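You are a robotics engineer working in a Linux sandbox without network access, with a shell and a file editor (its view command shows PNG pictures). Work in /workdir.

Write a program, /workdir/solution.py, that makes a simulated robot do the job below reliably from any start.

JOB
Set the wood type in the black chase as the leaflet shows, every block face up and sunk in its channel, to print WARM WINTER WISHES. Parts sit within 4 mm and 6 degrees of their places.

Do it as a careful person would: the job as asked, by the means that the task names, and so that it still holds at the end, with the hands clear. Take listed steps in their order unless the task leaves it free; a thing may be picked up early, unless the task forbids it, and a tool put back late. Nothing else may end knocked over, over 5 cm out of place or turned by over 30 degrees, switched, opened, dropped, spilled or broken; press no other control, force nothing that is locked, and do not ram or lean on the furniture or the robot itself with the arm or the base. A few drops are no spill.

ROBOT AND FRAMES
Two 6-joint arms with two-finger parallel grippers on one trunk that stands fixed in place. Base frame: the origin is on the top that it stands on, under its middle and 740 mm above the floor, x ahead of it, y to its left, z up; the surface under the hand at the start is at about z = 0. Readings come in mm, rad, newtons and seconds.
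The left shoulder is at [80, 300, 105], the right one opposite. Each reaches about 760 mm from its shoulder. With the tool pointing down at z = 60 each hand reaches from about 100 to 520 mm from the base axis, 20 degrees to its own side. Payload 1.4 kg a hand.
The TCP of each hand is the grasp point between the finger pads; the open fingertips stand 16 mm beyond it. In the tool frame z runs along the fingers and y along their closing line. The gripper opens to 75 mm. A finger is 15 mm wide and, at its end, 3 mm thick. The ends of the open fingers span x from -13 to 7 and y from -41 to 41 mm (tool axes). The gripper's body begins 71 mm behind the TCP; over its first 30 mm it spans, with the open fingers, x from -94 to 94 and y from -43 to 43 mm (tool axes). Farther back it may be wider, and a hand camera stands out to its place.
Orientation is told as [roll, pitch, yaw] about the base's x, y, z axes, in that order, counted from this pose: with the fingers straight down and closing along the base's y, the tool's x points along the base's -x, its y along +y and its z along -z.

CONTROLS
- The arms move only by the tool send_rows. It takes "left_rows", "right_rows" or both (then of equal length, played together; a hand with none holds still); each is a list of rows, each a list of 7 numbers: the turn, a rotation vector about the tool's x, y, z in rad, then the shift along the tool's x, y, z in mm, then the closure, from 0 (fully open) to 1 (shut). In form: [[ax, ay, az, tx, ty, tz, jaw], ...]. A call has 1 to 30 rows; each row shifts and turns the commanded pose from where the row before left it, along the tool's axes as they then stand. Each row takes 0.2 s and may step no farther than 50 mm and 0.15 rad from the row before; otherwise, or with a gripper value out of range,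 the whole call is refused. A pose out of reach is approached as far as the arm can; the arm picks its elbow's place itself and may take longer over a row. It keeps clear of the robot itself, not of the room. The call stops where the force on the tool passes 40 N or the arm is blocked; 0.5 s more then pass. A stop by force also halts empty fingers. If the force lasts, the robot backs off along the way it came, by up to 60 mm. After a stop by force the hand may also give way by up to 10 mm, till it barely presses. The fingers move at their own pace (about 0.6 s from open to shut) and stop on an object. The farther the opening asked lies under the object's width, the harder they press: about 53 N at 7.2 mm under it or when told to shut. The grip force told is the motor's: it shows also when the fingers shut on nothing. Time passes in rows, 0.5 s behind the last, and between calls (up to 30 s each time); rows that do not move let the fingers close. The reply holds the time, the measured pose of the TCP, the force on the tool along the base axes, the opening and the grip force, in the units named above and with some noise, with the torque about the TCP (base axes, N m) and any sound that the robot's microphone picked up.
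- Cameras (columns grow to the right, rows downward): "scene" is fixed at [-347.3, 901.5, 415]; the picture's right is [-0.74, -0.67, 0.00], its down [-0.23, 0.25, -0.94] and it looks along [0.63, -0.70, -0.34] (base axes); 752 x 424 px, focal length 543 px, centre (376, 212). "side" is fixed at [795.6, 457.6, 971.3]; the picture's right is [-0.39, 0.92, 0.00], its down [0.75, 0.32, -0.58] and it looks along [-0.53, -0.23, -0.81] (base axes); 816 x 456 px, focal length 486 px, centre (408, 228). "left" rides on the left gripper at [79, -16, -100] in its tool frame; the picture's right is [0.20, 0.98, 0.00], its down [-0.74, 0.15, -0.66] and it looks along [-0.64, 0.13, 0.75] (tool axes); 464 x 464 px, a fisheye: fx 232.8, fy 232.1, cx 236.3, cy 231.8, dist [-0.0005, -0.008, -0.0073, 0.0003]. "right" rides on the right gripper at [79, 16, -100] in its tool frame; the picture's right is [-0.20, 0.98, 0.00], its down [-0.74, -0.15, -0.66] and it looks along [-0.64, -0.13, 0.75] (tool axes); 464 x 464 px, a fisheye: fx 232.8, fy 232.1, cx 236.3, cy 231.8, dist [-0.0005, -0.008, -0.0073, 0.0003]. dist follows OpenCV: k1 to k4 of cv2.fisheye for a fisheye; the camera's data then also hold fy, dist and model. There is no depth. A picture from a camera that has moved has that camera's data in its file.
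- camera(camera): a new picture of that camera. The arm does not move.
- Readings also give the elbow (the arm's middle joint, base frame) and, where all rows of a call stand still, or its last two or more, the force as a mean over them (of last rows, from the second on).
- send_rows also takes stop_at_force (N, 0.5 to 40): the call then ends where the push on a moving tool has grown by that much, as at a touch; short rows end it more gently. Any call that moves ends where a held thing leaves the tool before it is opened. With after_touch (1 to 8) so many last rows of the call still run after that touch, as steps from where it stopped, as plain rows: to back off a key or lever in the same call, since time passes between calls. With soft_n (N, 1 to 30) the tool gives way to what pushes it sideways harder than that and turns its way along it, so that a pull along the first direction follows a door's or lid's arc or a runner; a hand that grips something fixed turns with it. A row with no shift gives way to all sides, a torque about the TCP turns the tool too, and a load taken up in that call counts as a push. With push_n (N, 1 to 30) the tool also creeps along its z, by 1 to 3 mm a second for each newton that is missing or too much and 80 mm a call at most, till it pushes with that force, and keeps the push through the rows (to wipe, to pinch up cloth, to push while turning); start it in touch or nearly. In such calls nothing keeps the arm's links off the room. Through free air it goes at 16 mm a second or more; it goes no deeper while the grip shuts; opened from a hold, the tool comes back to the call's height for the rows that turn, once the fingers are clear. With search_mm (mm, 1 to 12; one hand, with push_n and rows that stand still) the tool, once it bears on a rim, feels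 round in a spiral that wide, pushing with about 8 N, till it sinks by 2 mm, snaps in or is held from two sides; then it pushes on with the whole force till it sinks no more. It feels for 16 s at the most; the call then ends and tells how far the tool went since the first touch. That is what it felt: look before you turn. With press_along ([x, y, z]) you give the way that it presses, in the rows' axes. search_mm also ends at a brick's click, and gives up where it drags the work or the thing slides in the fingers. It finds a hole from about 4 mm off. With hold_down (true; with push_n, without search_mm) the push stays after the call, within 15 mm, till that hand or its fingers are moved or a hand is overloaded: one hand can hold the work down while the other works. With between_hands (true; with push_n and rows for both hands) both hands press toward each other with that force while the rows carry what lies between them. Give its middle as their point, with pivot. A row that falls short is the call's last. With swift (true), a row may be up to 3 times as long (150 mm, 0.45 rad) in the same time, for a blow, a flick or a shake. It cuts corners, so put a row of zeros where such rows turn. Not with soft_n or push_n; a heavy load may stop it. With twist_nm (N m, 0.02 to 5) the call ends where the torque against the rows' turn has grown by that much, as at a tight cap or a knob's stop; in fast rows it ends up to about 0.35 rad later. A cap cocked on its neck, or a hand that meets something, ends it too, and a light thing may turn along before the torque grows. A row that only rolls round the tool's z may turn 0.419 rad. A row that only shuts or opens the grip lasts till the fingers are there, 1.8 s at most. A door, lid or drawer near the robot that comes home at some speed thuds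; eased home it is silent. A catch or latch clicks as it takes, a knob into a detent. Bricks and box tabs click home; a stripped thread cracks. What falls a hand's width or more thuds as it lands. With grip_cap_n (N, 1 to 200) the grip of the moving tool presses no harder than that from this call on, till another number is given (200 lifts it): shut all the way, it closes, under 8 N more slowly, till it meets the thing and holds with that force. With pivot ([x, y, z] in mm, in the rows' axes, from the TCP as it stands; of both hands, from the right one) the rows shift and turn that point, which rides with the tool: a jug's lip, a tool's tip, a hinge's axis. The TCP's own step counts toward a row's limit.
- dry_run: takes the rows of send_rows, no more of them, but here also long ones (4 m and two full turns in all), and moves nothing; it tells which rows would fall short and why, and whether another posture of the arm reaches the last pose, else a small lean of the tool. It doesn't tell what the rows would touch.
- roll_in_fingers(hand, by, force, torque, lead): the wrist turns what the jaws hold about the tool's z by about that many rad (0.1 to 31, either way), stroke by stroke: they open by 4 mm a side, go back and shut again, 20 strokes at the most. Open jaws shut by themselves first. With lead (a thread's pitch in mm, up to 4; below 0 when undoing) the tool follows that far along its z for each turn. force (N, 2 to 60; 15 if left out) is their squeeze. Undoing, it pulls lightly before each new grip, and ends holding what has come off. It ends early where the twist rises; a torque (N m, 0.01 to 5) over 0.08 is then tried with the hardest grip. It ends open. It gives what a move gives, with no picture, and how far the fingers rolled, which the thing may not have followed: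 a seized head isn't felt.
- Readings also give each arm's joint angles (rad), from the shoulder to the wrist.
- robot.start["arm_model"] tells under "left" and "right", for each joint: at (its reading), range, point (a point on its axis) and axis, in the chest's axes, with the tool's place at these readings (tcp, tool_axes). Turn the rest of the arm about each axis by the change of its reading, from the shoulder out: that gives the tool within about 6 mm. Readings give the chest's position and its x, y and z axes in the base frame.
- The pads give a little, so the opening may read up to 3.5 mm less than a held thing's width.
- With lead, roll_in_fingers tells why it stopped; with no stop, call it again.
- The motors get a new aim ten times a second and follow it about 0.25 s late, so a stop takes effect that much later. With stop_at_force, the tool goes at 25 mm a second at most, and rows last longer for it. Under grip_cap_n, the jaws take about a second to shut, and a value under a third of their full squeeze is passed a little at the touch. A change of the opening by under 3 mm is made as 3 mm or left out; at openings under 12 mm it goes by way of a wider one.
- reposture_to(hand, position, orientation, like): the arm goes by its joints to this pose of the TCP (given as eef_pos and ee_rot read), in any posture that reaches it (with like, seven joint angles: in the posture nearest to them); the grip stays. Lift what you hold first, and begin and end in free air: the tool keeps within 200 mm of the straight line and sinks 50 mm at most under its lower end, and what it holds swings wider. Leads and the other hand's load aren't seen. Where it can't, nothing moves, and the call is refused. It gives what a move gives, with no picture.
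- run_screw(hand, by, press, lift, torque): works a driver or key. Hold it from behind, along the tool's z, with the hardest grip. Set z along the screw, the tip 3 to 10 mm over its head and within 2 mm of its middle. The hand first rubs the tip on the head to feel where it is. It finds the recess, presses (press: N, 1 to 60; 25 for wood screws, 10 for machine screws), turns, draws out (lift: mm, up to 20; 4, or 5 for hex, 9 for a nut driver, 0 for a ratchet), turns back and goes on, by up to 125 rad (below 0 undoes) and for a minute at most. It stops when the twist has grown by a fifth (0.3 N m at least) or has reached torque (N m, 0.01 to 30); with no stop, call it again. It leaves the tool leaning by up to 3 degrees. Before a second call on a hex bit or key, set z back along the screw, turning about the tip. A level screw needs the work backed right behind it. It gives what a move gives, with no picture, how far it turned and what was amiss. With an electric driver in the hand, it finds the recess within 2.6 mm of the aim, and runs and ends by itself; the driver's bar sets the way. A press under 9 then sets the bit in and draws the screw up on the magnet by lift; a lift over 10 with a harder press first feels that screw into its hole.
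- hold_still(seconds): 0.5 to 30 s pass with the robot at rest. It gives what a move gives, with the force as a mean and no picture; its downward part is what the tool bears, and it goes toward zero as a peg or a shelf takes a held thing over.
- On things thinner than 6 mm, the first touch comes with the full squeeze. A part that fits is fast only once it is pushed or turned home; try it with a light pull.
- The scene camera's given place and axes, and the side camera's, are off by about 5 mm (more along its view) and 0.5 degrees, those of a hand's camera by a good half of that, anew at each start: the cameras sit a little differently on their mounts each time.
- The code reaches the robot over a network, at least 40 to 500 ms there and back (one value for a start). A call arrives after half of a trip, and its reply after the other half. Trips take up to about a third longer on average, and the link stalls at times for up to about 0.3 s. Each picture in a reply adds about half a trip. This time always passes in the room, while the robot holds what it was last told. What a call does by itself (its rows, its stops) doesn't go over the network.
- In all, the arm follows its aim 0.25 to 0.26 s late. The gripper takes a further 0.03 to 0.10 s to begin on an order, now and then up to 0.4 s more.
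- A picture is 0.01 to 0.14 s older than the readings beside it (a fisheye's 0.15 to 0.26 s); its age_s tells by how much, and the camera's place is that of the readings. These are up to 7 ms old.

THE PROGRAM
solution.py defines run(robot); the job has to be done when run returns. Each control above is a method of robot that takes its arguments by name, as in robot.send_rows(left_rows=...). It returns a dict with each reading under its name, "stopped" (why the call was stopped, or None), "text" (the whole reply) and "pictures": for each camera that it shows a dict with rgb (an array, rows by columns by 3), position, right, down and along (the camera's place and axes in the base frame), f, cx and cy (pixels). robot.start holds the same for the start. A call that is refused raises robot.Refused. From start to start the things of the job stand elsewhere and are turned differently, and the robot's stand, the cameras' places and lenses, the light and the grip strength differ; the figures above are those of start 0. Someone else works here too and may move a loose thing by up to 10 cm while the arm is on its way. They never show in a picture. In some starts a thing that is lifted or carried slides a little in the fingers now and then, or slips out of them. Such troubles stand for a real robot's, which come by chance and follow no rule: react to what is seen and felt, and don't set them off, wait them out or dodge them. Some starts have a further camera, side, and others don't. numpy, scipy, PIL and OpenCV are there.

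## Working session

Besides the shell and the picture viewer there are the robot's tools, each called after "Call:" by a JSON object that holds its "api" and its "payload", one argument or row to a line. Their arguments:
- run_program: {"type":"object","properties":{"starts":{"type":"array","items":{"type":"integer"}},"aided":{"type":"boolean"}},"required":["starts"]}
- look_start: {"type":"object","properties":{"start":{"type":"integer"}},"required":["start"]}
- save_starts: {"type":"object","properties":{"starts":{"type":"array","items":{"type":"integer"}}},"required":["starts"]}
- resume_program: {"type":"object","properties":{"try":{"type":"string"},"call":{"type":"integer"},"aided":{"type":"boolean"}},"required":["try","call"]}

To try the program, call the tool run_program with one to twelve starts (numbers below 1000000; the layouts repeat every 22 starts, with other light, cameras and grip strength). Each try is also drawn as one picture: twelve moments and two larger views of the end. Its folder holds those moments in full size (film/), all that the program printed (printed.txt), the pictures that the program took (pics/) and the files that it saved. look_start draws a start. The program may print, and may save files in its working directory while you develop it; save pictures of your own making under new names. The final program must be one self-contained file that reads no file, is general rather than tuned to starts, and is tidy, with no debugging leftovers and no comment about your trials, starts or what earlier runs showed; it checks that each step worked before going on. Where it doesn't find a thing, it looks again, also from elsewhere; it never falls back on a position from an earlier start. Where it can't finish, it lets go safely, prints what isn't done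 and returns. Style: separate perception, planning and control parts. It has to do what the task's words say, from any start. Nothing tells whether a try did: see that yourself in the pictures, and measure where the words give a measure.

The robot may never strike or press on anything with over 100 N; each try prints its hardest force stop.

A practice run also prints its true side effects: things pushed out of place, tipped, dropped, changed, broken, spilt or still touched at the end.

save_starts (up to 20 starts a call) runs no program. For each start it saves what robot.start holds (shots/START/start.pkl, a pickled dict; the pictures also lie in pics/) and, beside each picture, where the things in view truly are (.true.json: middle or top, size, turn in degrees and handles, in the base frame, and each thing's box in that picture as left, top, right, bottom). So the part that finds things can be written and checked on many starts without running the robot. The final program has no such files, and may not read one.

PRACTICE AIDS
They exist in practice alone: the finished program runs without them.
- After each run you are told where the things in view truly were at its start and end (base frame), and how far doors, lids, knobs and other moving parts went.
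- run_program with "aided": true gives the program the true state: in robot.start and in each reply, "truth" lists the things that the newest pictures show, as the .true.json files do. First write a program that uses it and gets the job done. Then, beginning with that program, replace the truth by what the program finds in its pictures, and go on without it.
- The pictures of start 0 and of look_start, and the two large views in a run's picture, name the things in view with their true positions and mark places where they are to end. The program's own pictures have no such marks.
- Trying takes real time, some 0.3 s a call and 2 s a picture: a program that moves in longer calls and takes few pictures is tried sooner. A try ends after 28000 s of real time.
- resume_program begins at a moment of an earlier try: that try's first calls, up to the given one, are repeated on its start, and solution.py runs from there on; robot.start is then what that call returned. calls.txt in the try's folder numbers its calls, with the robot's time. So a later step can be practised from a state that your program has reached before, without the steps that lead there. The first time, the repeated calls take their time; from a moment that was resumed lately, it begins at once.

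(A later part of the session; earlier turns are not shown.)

```bash
cd /workdir; cat src/a_head.py src/b_facts.py src/j_control.py; cat src/d_fit.py
```

```text
"""Set WARM WINTER WISHES in wood type, with two soft-jointed arms and their hand cameras.

The parts, in order: the job's facts, geometry, perception, planning, control, the job itself.
Lengths are in mm, angles in rad; poses are 4 x 4 matrices in the base frame unless told otherwise.
"""
import re
from collections import Counter
from contextlib import suppress
from dataclasses import dataclass, field, replace
from functools import cache
from itertools import product

import cv2
import numpy as np
from numpy.linalg import inv, norm
from scipy.spatial import cKDTree
from scipy.spatial.distance import cdist
from scipy.spatial.transform import Rotation

# ======================================================================================
# The job's facts
# ======================================================================================

TYPE_HEIGHT, RELIEF = 23.0, 2.5  # of a block, and of the face that stands on its body
LINE_DEPTH, BORDER_DEPTH, CHANNEL_PLAY = 34.0, 17.0, 1.5
DIAMOND_PITCH = 17.0

# The chase's frame: origin in the middle of its top, the red mark toward -x.
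CHASE_TOP, CHANNEL_DEPTH = 15.7, 12.0
CHASE_OUTSIDE, CHASE_INSIDE = (126.75, 111.6), (111.75, 96.6)  # half sizes
RAILS = ((17.75, 37.75), (73.25, 93.25))  # x from and to, on either side of the middle
RED_MARK = (-124.4, -114.0, 35.5)  # x from and to, half its length

# The leaflet's steps. Each fills channels: x, half length, and the type from -y to +y, so that it reads in mirror.
STEPS = (((102.5, 96.6, "="), (-102.5, 96.6, "=")),
         ((55.5, 96.6, "*WARM*"),),
         ((0.0, 91.1, "WINTER"),),
         ((-55.5, 84.8, "WISHES"),))

TABLE_GREY, SHADED_WOOD, PALE_WOOD = (0.45, 0.46, 0.47), (0.36, 0.28, 0.17), (0.86, 0.77, 0.62)
BLACK, RED, GREEN = (0.29, 0.27, 0.26), (0.7, 0.3, 0.3), (0.28, 0.45, 0.33)



# ======================================================================================
# Control
# ======================================================================================

class Setback(Exception):
    """Something did not go as planned; another try may do it."""


class Blocked(Setback):
    """A move was not begun, as its way is not free."""


class Jammed(Setback):
    """Something is in the way in a channel."""


FINGERS_DOWN = np.diag([-1.0, 1.0, -1.0])  # the tool's axes when its orientation reads zero


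def read_pose(reply, side):
    pose = shift(*reply[f"{side}_eef_pos"])
    pose[:3, :3] = Rotation.from_euler("xyz", reply[f"{side}_ee_rot"]).as_matrix() @ FINGERS_DOWN
    return pose


class Lead:
    """How far each joint's command has to lie ahead of its reading, for sag and friction; learnt from the moves."""

    FRICTION = np.array([3.5, 13, 8, 9, 8, 7]) * 1e-3
    SCATTER = 0.003

    def __init__(self, chain):
        self.chain = chain
        self.information = np.tile(np.diag(1 / np.square([0.006, 0.01, 0.003, 0.002])), (6, 1, 1))
        self.evidence = self.information[:, 2] * self.FRICTION[:, None]

    def terms(self, joints, pulling):
        twists = self.chain.twists(joints)
        lever = (twists[:3].T + np.cross(twists[3:].T, self.chain.tool(joints)[:3, 3]))[:, Z] / 300
        return np.stack([np.ones(6), lever, pulling, pulling * lever], 1)

    def needed(self, joints, pulling):
        weights = np.linalg.solve(self.information, self.evidence[..., None])[..., 0]
        return (weights * self.terms(joints, pulling)).sum(1)

    def learn(self, command, joints, pulling, moved):
        terms = self.terms(joints, pulling) * moved[:, None] / self.SCATTER
        self.information += terms[:, :, None] * terms[:, None]
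        self.evidence += terms * (command - joints)[:, None] / self.SCATTER


class Arm:
    """One arm with its gripper and camera. Joint angles are those that the arm reads, poses are true ones."""

    ROW_SHIFT, ROW_TURN, ROWS_A_CALL = 48.0, 0.145, 30
    LEAST_MOVE = 0.0015  # of a joint
    GREATEST_MISS = (0.02, 0.045, 0.045, 0.045, 0.045, 0.03)  # that sag and friction account for

    def __init__(self, robot, side):
        self.robot, self.side = robot, side
        self.model = ArmModel(side, robot.start["pictures"][side], read_pose(robot.start, side))
        self.chain = self.model.chain
        self.lead = Lead(self.chain)
        self.closure = 0.0
        self.barred = []  # poses, as read, that the robot has refused
        self.read(robot.start)
        self.command, self.pulling = self.joints.copy(), np.zeros(6)

    def read(self, reply):
        self.joints = self.chain.joints(read_pose(reply, self.side))
        self.opening = reply[f"{self.side}_gripper_width"]

    @property
    def tool(self):
        return self.model.tool(self.joints)

    def look(self):
        return self.model.view(self.robot.camera(camera=self.side)["pictures"][self.side], self.opening)

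    def anchor(self):
        """Rows are steps from the pose last commanded: make sure which that is. Only in free air."""
        pose = self.chain.tool(self.command)
        angles = Rotation.from_matrix(pose[:3, :3] @ FINGERS_DOWN).as_euler("xyz")
        try:
            self.read(self.robot.reposture_to(hand=self.side, position=pose[:3, 3].tolist(), orientation=angles.tolist()))
        except self.robot.Refused:
            self.guess_command()

    def guess_command(self):
        self.pulling = np.zeros(6)
        self.command = self.joints + self.lead.needed(self.joints, self.pulling)

    def rows(self, poses):
        return [[*np.roll(to_step(inv(a) @ b), 3).tolist(), self.closure] for a, b in zip(poses, poses[1:])]

    def still(self, count):
        return [[0.0] * 6 + [self.closure]] * count

    def rehearse(self, poses):
        """Ask the robot whether it would go through these commanded poses."""
        poses = poses[np.unique(np.linspace(0, len(poses) - 1, self.ROWS_A_CALL + 1).round().astype(int))]
        try:
            verdict = self.robot.dry_run(**{f"{self.side}_rows": self.rows(poses)})["text"]
        except self.robot.Refused as refusal:
            raise Blocked("the way is too long") from refusal
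        short = re.findall(r"\d+", verdict.split("(")[0]) if "fall short" in verdict else []
        if short and (int(short[0]) > 1 or int(short[-1]) == len(poses) - 1):
            self.barred += [poses[int(row)] for row in short]
            raise Blocked(f"the {self.side} arm would come too near the robot itself")

    def send(self, rows):
        for first in range(0, len(rows), self.ROWS_A_CALL):
            reply = self.robot.send_rows(**{f"{self.side}_rows": rows[first:first + self.ROWS_A_CALL]})
            self.read(reply)
            if reply["stopped"] or "out of reach" in reply["text"]:
                self.guess_command()
                raise Setback(f"the {self.side} arm stopped short: {reply['stopped'] or 'out of reach'}")

    def follow(self, path, rest=1, touches=False):
        """Lead the joints through these angles, a row or more for each, and rest; whether they got about there."""
        command, pulling, reached, travelled = self.command, self.pulling, self.joints, np.zeros(6)
        poses = [self.chain.tool(command)]
        for joints in path:
            moves = np.abs(joints - reached) > self.LEAST_MOVE
            before, pulling = pulling, np.where(moves, np.sign(joints - reached), pulling)
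            travelled = travelled * (pulling == before) + moves * np.abs(joints - reached)
            ahead = np.clip(joints + self.lead.needed(joints, pulling), Chain.LOW + 0.003, Chain.HIGH - 0.003)
            command, reached = np.where(moves, ahead, command), np.where(moves, joints, reached)
            first, last = poses[-1], self.chain.tool(command)
            step = to_step(inv(first) @ last)
            count = int(max(norm(step[:3]) / self.ROW_SHIFT, norm(step[3:]) / self.ROW_TURN)) + 1
            poses += [blend(first, last, part) for part in np.linspace(0, 1, count + 1)[1:]]
        if not touches:
            self.rehearse(np.array(poses))
        self.command, self.pulling = command, pulling
        self.send(self.rows(poses) + self.still(rest))
        arrived = (np.abs(self.joints - path[-1]) < self.GREATEST_MISS).all()
        if arrived and not touches:
            self.lead.learn(command, self.joints, pulling, travelled > 0.015)
        return arrived

    def travel(self, path):
        """Go along a finely spaced way through free air at a brisk pace, easing in and out."""
        tools = self.chain.tool(path)
        turns = Rotation.from_matrix(tools[:, :3, :3])
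        effort = np.maximum(norm(np.diff(tools[:, :3, 3], axis=0), axis=1) / 40,
                            (turns[:-1].inv() * turns[1:]).magnitude() / 0.125)
        effort = np.r_[0, np.cumsum(effort + 1e-9)]
        count = int(effort[-1]) + 1
        marks = np.unique(np.r_[0.35, np.arange(1, count + 1), count - 0.45, count - 0.12]) * effort[-1] / count
        if not self.follow(np.stack([np.interp(marks, effort, angles) for angles in path.T], 1), rest=2):
            self.anchor()

    def move(self, tools, **how):
        self.follow(self.model.joints(np.array(tools), nearest=True), **how)

    def glide(self, tool, step=9.0, **how):
        """Go straight to a pose."""
        start = self.tool
        count = int(norm((tool - start)[:3, 3]) / step) + 1
        self.move([blend(start, tool, part) for part in np.r_[np.arange(1, count), count - 0.3, count] / count], **how)

    def miss(self, tool, tolerance):
        """How far the tool is off a pose, as a vector; if that is much, once it has stopped creeping."""
        for _ in range(4):
            before = self.tool
            if norm((before - tool)[:3, 3]) > tolerance:
                self.send(self.still(1))
            if norm((self.tool - before)[:3, 3]) < 1:
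                break
        return (self.tool - tool)[:3, 3]

    def settle(self, tool, tolerance, tries=3, free=False):
        """Correct what is left of a move, more boldly in free air; gives the miss that remains."""
        goal = aim = self.model.joints(tool, nearest=True)
        for _ in range(tries):
            if norm(self.miss(tool, tolerance)) <= tolerance:
                break
            reach = 0.06 if free else 0.02
            aim = aim + 0.4 * np.clip(goal - self.joints, -reach, reach)
            self.follow([aim], touches=True)
            tolerance += 0.4
        return (self.tool - tool)[:3, 3]

    def set_opening(self, opening):
        closure = float(np.clip(1 - opening / FULL_OPENING, 0, 1))
        if closure != self.closure:
            self.closure = closure
            self.send(self.still(2))

# ======================================================================================
# Perception
# ======================================================================================

class Lens:
    """The fisheye of a hand camera."""

    def __init__(self, picture):
        self.focal = np.array([picture["f"], picture["fy"]])
        self.centre = np.array([picture["cx"], picture["cy"]])
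        self.distortion = np.r_[np.asarray(picture["dist"])[::-1], 1.0]
        self.size = np.array(picture["rgb"].shape[1::-1])
        offsets = (np.stack(np.meshgrid(*map(np.arange, self.size)), -1) - self.centre) / self.focal
        angle = radius = norm(offsets, axis=-1, keepdims=True) + 1e-9
        for _ in range(5):
            angle = radius / np.polyval(self.distortion, angle ** 2)
        self.rays = np.concatenate([offsets * np.sin(angle) / radius, np.cos(angle)], -1)

    def project(self, points):
        radius = np.hypot(points[..., :1], points[..., 1:2]) + 1e-9
        angle = np.minimum(np.arctan2(radius, points[..., 2:]), 1.6)
        return points[..., :2] * (angle * np.polyval(self.distortion, angle ** 2) / radius) * self.focal + self.centre


@dataclass(eq=False)
class View:
    """A picture of a hand camera."""
    side: str
    lens: Lens
    image: np.ndarray
    clear: np.ndarray  # 1 where the picture shows the room, 0 where it shows the hand
    joints: np.ndarray  # as read
    pose: np.ndarray  # of the camera, as well as it is known

    def pixels(self, points):
        return self.lens.project((points - self.pose[:3, 3]) @ self.pose[:3, :3])

    def shows(self, points):
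        return sample(self.clear, self.pixels(points)) > 0.99


def sample(image, pixels, interpolation=cv2.INTER_LINEAR):
    """The image's values at these pixels; 0 outside it."""
    flat = np.float32(pixels).reshape(-1, 2)
    padded = np.pad(flat, ((0, 256 - len(flat) % 256), (0, 0))).reshape(-1, 256, 2)
    values = cv2.remap(image, padded, None, interpolation).reshape((-1,) + image.shape[2:])
    return values[:len(flat)].reshape(pixels.shape[:-1] + image.shape[2:])


def blur(image, sigma):
    return cv2.GaussianBlur(image, (0, 0), sigma) if sigma else image


# ---- Blocks: draw the block as the camera would see it, compare, and adjust its pose ----

BACKDROP, END, FLANK, UNDERSIDE, SHOULDER, WALL, FACE = range(7)
FINE = 4  # drawing is done this much finer than the picture
SOFTNESS = 0.7  # of the pictures, in pixels
SHADOW_WIDTH = {True: 10.0, False: 4.0}  # of the soft edges of shadows in mm, on the table and under the hand
CAREFUL = (2.5, 2.5, 1.5, 1.5, 1.5, 0.7, 0.7, 0.7, 0, 0, 0)  # added blur, round by round


class Sort:
    """One kind of block. Its frame: origin in the middle, x along the line, y to the letter's head, z face up."""

    def __init__(self, name):
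        self.name = name
        self.width, ink, outlines = TYPE_CASE[name]
        self.is_border = name == "="
        self.depth = BORDER_DEPTH if self.is_border else LINE_DEPTH
        self.half = np.array([self.width, self.depth, TYPE_HEIGHT]) / 2
        self.outlines = [np.reshape(outline, (-1, 2)) for outline in outlines]
        self.glyph = [spaced(np.insert(outline, 2, self.half[Z], 1), 9, closed=True) for outline in self.outlines]
        foot = self.half * [(1, 1, -1), (-1, 1, -1), (-1, -1, -1), (1, -1, -1)]
        top = foot + (0, 0, TYPE_HEIGHT - RELIEF)
        self.corners = np.vstack([foot, foot * (1, 1, -1)])
        faces = [(UNDERSIDE, (0, 0, -1), foot), (SHOULDER, (0, 0, 1), top)]
        for i, normal in enumerate([(0, 1, 0), (-1, 0, 0), (0, -1, 0), (1, 0, 0)]):
            faces.append((END if i % 2 else FLANK, normal, [top[i], top[i - 3], foot[i - 3], foot[i]]))
        self.faces = [(part, np.array(normal), spaced(corners, 9, closed=True)) for part, normal, corners in faces]
        self.colours = np.array([TABLE_GREY, SHADED_WOOD, SHADED_WOOD, PALE_WOOD, PALE_WOOD, SHADED_WOOD, ink])
        self.ink = cv2.fillPoly(np.zeros(np.int32(self.half[1::-1] * 2 * FINE), np.float32),
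                                [np.int32((outline + self.half[:2]) * FINE) for outline in self.outlines], 1)
        self.edges = np.vstack([spaced(loop, 12, closed=True) for loop in (self.corners[:4], self.corners[4:])])
        self.skin, self.skin_normals, self.skin_shares = box_skin(self.half - (0, 0, 0.5))

    def inked(self, points):
        return sample(self.ink, (points + self.half)[:, :2] * FINE) > 0.5

    def draw(self, lens, pose, corner, size):
        """How much of each pixel of a window each part of the block covers; the pose is in the camera's frame."""
        def trace(points):
            return np.int32(np.round(((lens.project(carry(pose, points)) - corner + 0.5) * FINE - 0.5) * 8))

        eye = inv(pose)[:3, 3]
        parts = np.zeros(size[::-1] * FINE, np.uint8)
        for part, normal, outline in self.faces:
            if normal @ (eye - outline[0]) > 0:
                cv2.fillPoly(parts, [trace(outline)], part, shift=3)
        if eye[Z] > self.half[Z]:
            ends = [(trace(outline - (0, 0, RELIEF)), trace(outline)) for outline in self.glyph]
            for level in (0, 0.25, 0.5, 0.75, 1):
                layer = [np.int32(low + (high - low) * level) for low, high in ends]
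                cv2.fillPoly(parts, layer, FACE if level == 1 else WALL, shift=3)
        cover = [cv2.resize(cv2.compare(parts, part, cv2.CMP_EQ), tuple(size), interpolation=cv2.INTER_AREA)
                 for part in range(len(self.colours))]
        return np.dstack(cover) / np.float32(255)


SORTS = {name: Sort(name) for name in TYPE_CASE}


@dataclass
class Sighting:
    """A thing's pose in the frame of a camera."""
    view: View
    relative: np.ndarray
    covariance: np.ndarray  # of a step in the thing's frame
    misfit: float
    sort: Sort = None
    share: float = 1.0  # how much of the thing the picture shows

    @property
    def pose(self):
        return self.view.pose @ self.relative


def compare_block(view, sort, relative, softening, on_table):
    """The block as drawn, in the colours and shade that fit best, and its difference from the picture.

    Off the table only its top is drawn, among whatever colours the picture shows round that.
    """
    outline = view.lens.project(carry(relative, np.vstack([face[2] for face in sort.faces])))
    margin = 4 + 2 * softening if on_table else 7 + 3 * softening
    corner = np.clip(outline.min(0) - margin, 0, view.lens.size).astype(int)
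    size = np.clip(outline.max(0) + margin + 1, 0, view.lens.size).astype(int) - corner
    if size.min() < 8:
        return None
    window = np.s_[corner[1]:corner[1] + size[1], corner[0]:corner[0] + size[0]]
    cover = blur(sort.draw(view.lens, relative, corner, size), np.hypot(SOFTNESS, softening))
    image, clear = blur(view.image[window], softening), blur(view.clear[window], softening) > 0.9
    wanted, ground = cover[..., BACKDROP] < 0.98, 0
    if not on_table:
        around = cover[..., :SHOULDER].sum(-1, keepdims=True)
        outside = np.float32(around > 0.97) * clear[..., None]
        near = blur(outside, 1 + softening)
        ground = around * blur(image * outside, 1 + softening) / (near[..., None] + 1e-6)
        wanted, clear = around[..., 0] < 0.9, clear & ((around[..., 0] < 0.03) | (near > 0.005))
        cover[..., :SHOULDER] = 0
    used, image = wanted & clear, image - ground
    if used.sum() < 60:
        return None
    weight, shade = np.float32(used), np.ones(used.shape + (1,), np.float32)
    reach = max(SHADOW_WIDTH[on_table] * view.lens.focal[0] / norm(relative[:3, 3]), 4 * softening)
    for _ in range(2):
        basis = (cover * shade)[used]
        weighted = basis.T * weight[used]
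        colours = np.linalg.solve(weighted @ basis + 2 * np.eye(len(sort.colours)),
                                  weighted @ image[used] + 2 * sort.colours)
        flat = cover @ np.float32(colours)
        shade = ((blur(weight * (flat * image).sum(-1), reach) + 1e-3)
                 / (blur(weight * (flat * flat).sum(-1), reach) + 1e-3))[..., None]
        contrast = norm(colours[SHOULDER]) * 0.7
        difference = (flat * shade - image) / contrast
        weight = np.float32(used / (1 + (difference ** 2).sum(-1) / 0.15 ** 2))
    oddness = norm(chroma(colours) - chroma(sort.colours), axis=1)[[SHOULDER, FACE]].max()
    dullness = max(0.0, 0.7 * ink_contrast(sort.colours) - ink_contrast(colours))
    misfit = np.sqrt((difference[used] ** 2).sum(-1).mean()) + dullness + max(0.0, oddness - 0.12)
    misfit += 0 if sort.is_border else 0.1 * greenness(colours[FACE])
    drawn = (flat * shade + ground) / contrast
    return drawn, difference, weight, view.lens.rays[window], misfit, used.sum() / wanted.sum()


def ink_contrast(colours):
    return norm(colours[SHOULDER] - colours[FACE]) / norm(colours[SHOULDER])


def chroma(colours):
    return colours / np.maximum(colours.sum(-1, keepdims=True), 1e-3)


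def greenness(colours):
    """1 for the diamonds' green, 0 for wood, ink and table."""
    return np.clip((chroma(colours) @ (-1, 1, 0) - 0.04) / 0.05, 0, 1)


def fit_block(view, sort, guess, leeway, on_table=True, rounds=CAREFUL):
    """Sighting of a block near a guessed pose, from which it may differ by the leeway (a step in its own frame)."""
    start = relative = inv(view.pose) @ guess
    prior = np.diag(1 / np.square(leeway))
    for softening in rounds:
        compared = compare_block(view, sort, relative, softening, on_table)
        if compared is None:
            return None
        drawn, difference, weight, rays, misfit, share = compared
        used = weight > 0
        eye, rays = inv(relative)[:3, 3], rays[used] @ relative[:3, :3]
        high = sort.half - (0, 0, RELIEF / 2)
        points = np.clip(eye + rays * box_crossing(eye, rays, -sort.half, high)[0][:, None], -sort.half, high)
        flow = pixel_flow(view.lens, relative, points)
        down, right = (slope[used][..., None] for slope in np.gradient(drawn, axis=(0, 1)))
        jacobian = -(right * flow[:, None, 0] + down * flow[:, None, 1]).reshape(-1, 6)
        weighted = jacobian.T * np.repeat(weight[used], 3) / 0.15 ** 2 / (3 + 8 * softening ** 2)
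        information = weighted @ jacobian
        pull = weighted @ difference[used].ravel() + prior @ to_step(inv(start) @ relative)
        relative = relative @ to_pose(-np.linalg.solve(information + prior, pull))
    return Sighting(view, relative, inv(information + prior / 100), misfit, sort, share)


def pixel_flow(lens, relative, points):
    """How the pixels of a thing's points move with a step of the thing: an array of points x 2 x 6."""
    seen = carry(relative, points)
    pixels = lens.project(seen)
    flow = np.stack([(lens.project(seen + 0.01 * axis) - pixels) / 0.01 for axis in relative[:3, :3].T], -1)
    return np.concatenate([flow, np.cross(points[:, None], flow)], -1)
```

```bash
cd /workdir; cat src/g_search.py
```

```text
# ---- Searching a picture for the chase, the leaflet and blocks ----

def in_sight(view_pose, points, boxes):
    """Whether no box stands between the camera and the points."""
    free = np.ones(points.shape[:-1], bool)
    for pose, half in boxes:
        local = (points - pose[:3, 3]) @ pose[:3, :3]
        enter, leave = box_crossing(local, (inv(pose) @ view_pose)[:3, 3] - local, -half, half)
        free &= (enter > leave) | (leave < 0) | (enter > 1)
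    return free


class Overhead:
    """A picture as if taken from straight above a level plane; rows run along x, columns along y."""

    def __init__(self, view, height, pitch, radius, boxes=()):
        self.view, self.height, self.pitch = view, height, pitch
        steps = np.arange(-radius, radius, pitch)
        self.points = np.stack(np.broadcast_arrays(view.pose[0, 3] + steps[:, None], view.pose[1, 3] + steps, height), -1)
        pixels = view.pixels(self.points)
        self.known = (sample(view.clear, pixels) > 0.99) & (np.hypot(steps[:, None], steps) < radius)
        self.known[self.known] = in_sight(view.pose, self.points[self.known], boxes)
        self.image = sample(blur(view.image, 0.6), pixels) + 0.02
        self.grey = self.bare = self.woody = np.zeros_like(self.known)
        self.contrast = np.zeros_like(self.image)
        grey = self.known & (norm(chroma(self.image) - chroma(np.array(TABLE_GREY)), axis=-1) < 0.06)
        if grey.sum() > 100:
            table = np.median(self.image[grey], axis=0)
            light = self.image.sum(-1) / table.sum()
            self.woody = self.known & (contrast_to(table * light[..., None], self.image)[..., 1] > 0.2) & (light > 0.3)
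            self.grey = (self.known & (norm(chroma(self.image) - chroma(table), axis=-1) < 0.035) & (light > 0.5)
                         & (light < 1.45))
            self.bare = self.grey & (blur(np.float32(self.woody), 8 / pitch) < 0.02)
            weight = np.float32(self.bare)
            light = (blur(weight * light, 25 / pitch) + 0.02) / (blur(weight, 25 / pitch) + 0.02)
            self.contrast = contrast_to(table * light[..., None], self.image) * self.known[..., None]

    def on_table(self, pose, half):
        """Whether the table's grey lies round a box."""
        ring = carry(pose, spaced((half + 16) * [(1, 1, 0), (-1, 1, 0), (-1, -1, 0), (1, -1, 0)], 6, closed=True))
        grey, known = (sample(np.float32(mask), self.cells(ring)).sum() for mask in (self.grey, self.known))
        return grey > 0.55 * known

    def cells(self, points):
        """Column and row of points of the plane."""
        return (points[..., :2] - self.points[0, 0, :2])[..., ::-1] / self.pitch

    def stencil(self, radius):
        """Offsets, in the plane, of the cells of a square template."""
        cells = int(radius / self.pitch)
        return np.stack(np.meshgrid(*[np.arange(-cells, cells + 1) * self.pitch] * 2, indexing="ij"), -1)


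def contrast_to(ground, colours):
    """How much brighter, yellower and redder than the ground colours are."""
    return np.float32((np.divide(colours, ground) - 1) @ np.array([[0.33, 0, 1], [0.33, 1.5, -1], [0.33, -1.5, 0]]))


def search_chase(view):
    """The best sighting of the chase anywhere in a picture, or None."""
    plan = Overhead(view, CHASE_TOP, 3, 480)
    warm, red = np.clip(plan.contrast[..., 1] / 0.5, 0, 1), np.clip(plan.contrast[..., 2] / 0.4 - 1, 0, 1)
    warm = np.float32((warm - 0.3) * plan.known)
    guesses = []
    for angle in np.radians(np.arange(-24, 25, 3)):
        x, y = np.moveaxis(plan.stencil(160) @ turn(Z, angle)[:2, :2], -1, 0)
        inside = (np.abs(x) < CHASE_OUTSIDE[X]) & (np.abs(y) < CHASE_OUTSIDE[Y])
        rails = sum((np.abs(x) > low) & (np.abs(x) < high) for low, high in RAILS) * (np.abs(y) < CHASE_INSIDE[Y])
        mark = (x > RED_MARK[0]) & (x < RED_MARK[1]) & (np.abs(y) < RED_MARK[2])
        score = (cv2.filter2D(warm, -1, np.float32(rails - 0.3 * inside), borderType=cv2.BORDER_CONSTANT)
                 + cv2.filter2D(red, -1, np.float32(3 * mark), borderType=cv2.BORDER_CONSTANT))
        guesses.append((score.max(), angle, plan.points.reshape(-1, 3)[score.argmax()]))
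    _, angle, place = max(guesses, key=lambda guess: guess[0])
    spacing = RAILS[1][0] - RAILS[0][0]
    found = [sight_chase(view, shift(*place) @ turn(Z, angle) @ shift(k * spacing), leeway=(15,) * 3 + (0.07,) * 3,
                         reaches=(14, 12, 9, 6, 4, 3)) for k in (-1, 0, 1)]
    return max((sighting for sighting in found if sighting and sighting.share > 0.4 and sighting.misfit < 0.15),
               key=lambda sighting: sighting.share * (1 - 3 * sighting.misfit), default=None)


def search_leaflet(views, chase):
    """The pose of the leaflet behind the chase, from the white margin at its foot and sides, or None."""
    sheet, rim = turn(Y, LEAFLET_LEAN), 4
    across, up = np.linspace(-0.95, 0.95, 24) * LEAFLET_HALF_WIDTH, np.linspace(6, 110, 12)
    inner = [carry(sheet, [(0, y, rim) for y in across] + [(0, s * (LEAFLET_HALF_WIDTH - rim), z) for s in (1, -1) for z in up])]
    outer = [[(-rim, y, 0) for y in across], carry(sheet, [(0, s * (LEAFLET_HALF_WIDTH + rim), z) for s in (1, -1) for z in up])]
    points = np.vstack(inner + outer)
    whiteness = [np.float32(np.log(view.image.min(-1) + 0.02)) for view in views]
    best = np.array([CHASE_OUTSIDE[X] + 45, 0, 0])
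    for reach in ((45, 80, 0.15), (8, 12, 0.03)):
        trials = best + np.stack(np.meshgrid(*[np.linspace(-r, r, 19) for r in reach]), -1).reshape(-1, 3)
        poses = levelled(chase, 0) @ shift(trials[:, 0], trials[:, 1]) @ turn(Z, trials[:, 2])
        placed = carry(poses, points).reshape(len(trials), 2, -1, 3)
        step, count = 0, 0
        for view, white in zip(views, whiteness):
            pixels = view.pixels(placed)
            seen = sample(view.clear, pixels).min(1) > 0.99
            step = step + seen * np.clip(-np.diff(sample(white, pixels), axis=1)[:, 0] / 0.3, -1, 1)
            count = count + seen
        score = (step / (count + 0.5)).mean(1)
        best = trials[score.argmax()]
    return poses[score.argmax()] if score.max() > 0.4 else None


class LetterStencils:
    """The letters and the star at all headings, as they stand out from the table in an Overhead, at several slants."""

    PITCH, CELLS, REACH = 2.0, 17, 12  # a cell's size; in cells, half a stencil and how far round it is tried
    HEIGHT, EYE, SLANTS = TYPE_HEIGHT - 1, 200.0, np.array([0.1, 0.35, 0.6, 0.85, 1.1])

    def __init__(self):
        self.kinds = [(sort, angle) for sort in SORTS.values() if not sort.is_border for angle in
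                      np.radians(np.arange(0, 180 if sort.name in EITHER_WAY_UP + NEARLY_EITHER_WAY_UP else 360, 12))]
        self.stencils = [np.array([self.draw(sort, angle, slant).ravel() for sort, angle in self.kinds])
                         for slant in self.SLANTS]

    def project(self, points):
        return points[..., 1::-1] * (self.EYE / self.PITCH) / -points[..., 2:]

    def draw(self, sort, angle, slant):
        pose = shift(slant * self.EYE, 0, TYPE_HEIGHT / 2 - self.HEIGHT - self.EYE) @ turn(Z, angle)
        corner = np.array([0, slant * (self.EYE - self.HEIGHT / 2) / self.PITCH]) - self.CELLS
        cover = blur(sort.draw(self, pose, corner, np.full(2, 2 * self.CELLS + 1)), 0.7)
        stencil = cover @ contrast_to(TABLE_GREY, sort.colours) * 0.8
        return stencil - stencil.mean((0, 1)) * (1, 0, 0)

    def guesses(self, plan, wanted):
        """For each place that looks like a block, the likeliest poses of each sort."""
        wood, groups = blur(np.float32(plan.woody & wanted), 8 / plan.pitch), []
        while wood.max() > 0.06 and len(groups) < 30:
            place = plan.points.reshape(-1, 3)[wood.argmax()]
            group = self.guesses_at(plan, place)
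            wood[norm(plan.points - place, axis=-1) < 20] = 0
            if group and all(norm((group[0][1] - other[0][1])[:2, 3]) > 15 for other in groups):
                wood[box_distance(plan.points, group[0][1], group[0][0].half) < 22] = 0
                groups.append(group)
        return groups

    def guesses_at(self, plan, place):
        ray = place - plan.view.pose[:3, 3]
        level = np.abs(self.SLANTS - np.hypot(*ray[:2]) / -ray[Z]).argmin()
        frame = shift(*place) @ turn(Z, np.arctan2(ray[Y], ray[X]))
        steps = np.arange(-self.CELLS - self.REACH, self.CELLS + self.REACH + 1) * self.PITCH
        points = carry(frame, np.stack(np.broadcast_arrays(steps[:, None], steps, 0), -1))
        patches = np.lib.stride_tricks.sliding_window_view(sample(plan.contrast, plan.cells(points)),
                                                           (2 * self.CELLS + 1,) * 2 + (3,))
        stencils = np.float32(self.stencils[level])
        score = 2 * patches.reshape(-1, stencils.shape[1]) @ stencils.T - (stencils ** 2).sum(1)
        if score.max() < 2:
            return []
        middles = points[self.CELLS:-self.CELLS, self.CELLS:-self.CELLS].reshape(-1, 3)
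        middles = middles + frame[:3, X] * self.SLANTS[level] * self.HEIGHT / 2 - (0, 0, self.HEIGHT - TYPE_HEIGHT / 2)
        score[norm(middles - middles[score.max(1).argmax()], axis=1) > 14] = -np.inf
        group = []
        for kind in np.argsort(-score.max(0)):
            sort, angle = self.kinds[kind]
            pose = shift(*middles[score[:, kind].argmax()]) @ turn(Z, heading(frame) + angle)
            tried = [other for other_sort, other in group if other_sort is sort]
            if len(tried) < 2 and all(pose[:3, X] @ other[:3, X] < 0.8 for other in tried):
                group.append((sort, pose))
        return group[:8]


STENCILS = LetterStencils()


def border_guesses(plan, wanted):
    """For each row of green diamonds, the pose of a border."""
    green = (greenness(plan.image) > 0.5) & wanted & plan.known & (blur(np.float32(plan.woody), 2) > 0.03)
    count, labels = cv2.connectedComponents(cv2.dilate(np.uint8(green), np.ones((6, 6))))
    groups = []
    for label in range(1, count):
        points = plan.points[(labels == label) & green][:, :2]
        if len(points) > 30:
            middle = points.mean(0)
            along = np.linalg.svd(points - middle, full_matrices=False)[2][0]
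            phase = np.angle(np.exp(2j * np.pi * ((points - middle) @ along) / DIAMOND_PITCH).sum())
            pose = (shift(*middle + along * phase / (2 * np.pi) * DIAMOND_PITCH, TYPE_HEIGHT / 2)
                    @ turn(Z, np.arctan2(along[1], along[0])))
            groups.append([(SORTS["="], count_diamonds(plan.view, pose)[0])])
    return groups


def count_diamonds(view, pose):
    """A border's pose moved by whole diamonds to where its row ends, and whether an end shows."""
    places, shifts = np.arange(-12, 13), np.array(sorted(range(-6, 7), key=abs))
    points = carry(pose, [(place * DIAMOND_PITCH, 0, TYPE_HEIGHT / 2) for place in places])
    steep = (points - view.pose[:3, 3]) @ -pose[:3, Z] > 0.45 * norm(points - view.pose[:3, 3], axis=1)
    present = (greenness(sample(blur(view.image, 1), view.pixels(points))) - 0.5) * view.shows(points) * steep
    score = np.where(np.abs(places - shifts[:, None]) <= 5, 1, -1) @ present - 0.03 * np.abs(shifts)
    return pose @ shift(shifts[score.argmax()] * DIAMOND_PITCH), np.diff(np.sort(score)[-2:])[0] > 0.6


FINE_FIT, GOOD_FIT, POOR_FIT, SHADED_FIT = 0.1, 0.15, 0.22, 0.28
LYING = (5, 5, 4, 0.03, 0.03, 0.15)  # leeway for a block that lies flat


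def identify(view, guesses, on_table=True):
    """The sighting that fits best of these sorts and poses, or None, and whether it leaves no doubt of the sort."""
    found = []
    for rounds, keep in (((2.0, 1.5, 1.0), 4), ((0.7, 0), 4)):
        found = [fit_block(view, sort, pose, LYING, on_table, rounds) for sort, pose in guesses]
        found = sorted((sighting for sighting in found if sighting), key=lambda sighting: sighting.misfit)[:keep]
        guesses = [(sighting.sort, sighting.pose) for sighting in found]
    if not found or found[0].misfit > 1.5 * POOR_FIT:
        return None, False
    best = sight_block(view, found[0].sort, found[0].pose, on_table)
    if best is None:
        return None, False
    rival = min((other.misfit for other in found if other.sort is not best.sort), default=1)
    enough = count_diamonds(view, best.pose)[1] if best.sort.is_border else best.share > 0.7
    return best, best.misfit < GOOD_FIT and enough and rival > 1.25 * best.misfit


def verify_block(view, sort, guess):
    """Sighting of a block of this sort on the table, at or near a guessed pose, or None; and whether another lies there."""
    found = sight_block(view, sort, guess)
    if sort.is_border or (found and found.misfit < FINE_FIT):
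        return found, False
    plan = Overhead(view, STENCILS.HEIGHT, 2, 1.3 * (view.pose[2, 3] - STENCILS.HEIGHT))
    rival, sure = identify(view, STENCILS.guesses_at(plan, np.r_[guess[:2, 3], STENCILS.HEIGHT]))
    if rival is None or (found and not sure and rival.misfit > 0.8 * found.misfit):
        return found, False
    if rival.sort is sort and norm((rival.pose - guess)[:2, 3]) < 25:
        return rival, False
    supplanted = rival.sort is not sort and box_distance(guess[:3, 3], rival.pose, rival.sort.half) < 0 and (sure or found)
    return None if supplanted else found, bool(supplanted)


def sight_block(view, sort, guess, on_table=True, leeway=LYING):
    """Sighting of a block of this sort near a guessed pose, the right way up if that is a close call, or None."""
    found = fit_block(view, sort, guess, leeway, on_table)
    if found and sort.is_border:
        found = fit_block(view, sort, count_diamonds(view, found.pose)[0], leeway, on_table, (0.7, 0, 0))
    if found and on_table and sort.name in NEARLY_EITHER_WAY_UP:
        other = fit_block(view, sort, found.pose @ turn(Z, np.pi), leeway, on_table, (0.7, 0, 0))
        found = other if other and other.misfit < 0.97 * found.misfit else found
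    return found if found and found.misfit < (POOR_FIT if on_table else SHADED_FIT) and found.share > 0.3 else None


def sight_loosely(view, sort, guess, leeway, slips):
    """Sighting of a block off the table, or None.

    It is taken to lean as guessed, unless another lean, or a slip by one of these steps, fits clearly better.
    """
    steady = sight_block(view, sort, guess, False, np.multiply(leeway, (1, 1, 1, 0.04, 0.04, 1)))
    poses = [guess]
    if steady is None or steady.misfit > GOOD_FIT:
        trials = [fit_block(view, sort, guess @ to_pose(np.array(slip, float)), leeway, False, CAREFUL[:6]) for slip in slips]
        poses += [trial.pose for trial in sorted(filter(None, trials), key=lambda trial: trial.misfit)[:2]]
    found = [steady] + [sight_block(view, sort, pose, False, leeway) for pose in poses]
    return min(filter(None, found), key=lambda trial: trial.misfit * (0.85 if trial is steady else 1), default=None)


def halfway_in_depth(sighting, expected):
    """A sighted pose, moved a little toward the expected one along the line of sight, which a picture tells least well."""
    ray = (sighting.pose - sighting.view.pose)[:3, 3] / norm(sighting.relative[:3, 3])
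    return shift(*ray * np.clip((expected - sighting.pose)[:3, 3] @ ray / 2, -2, 2)) @ sighting.pose
```

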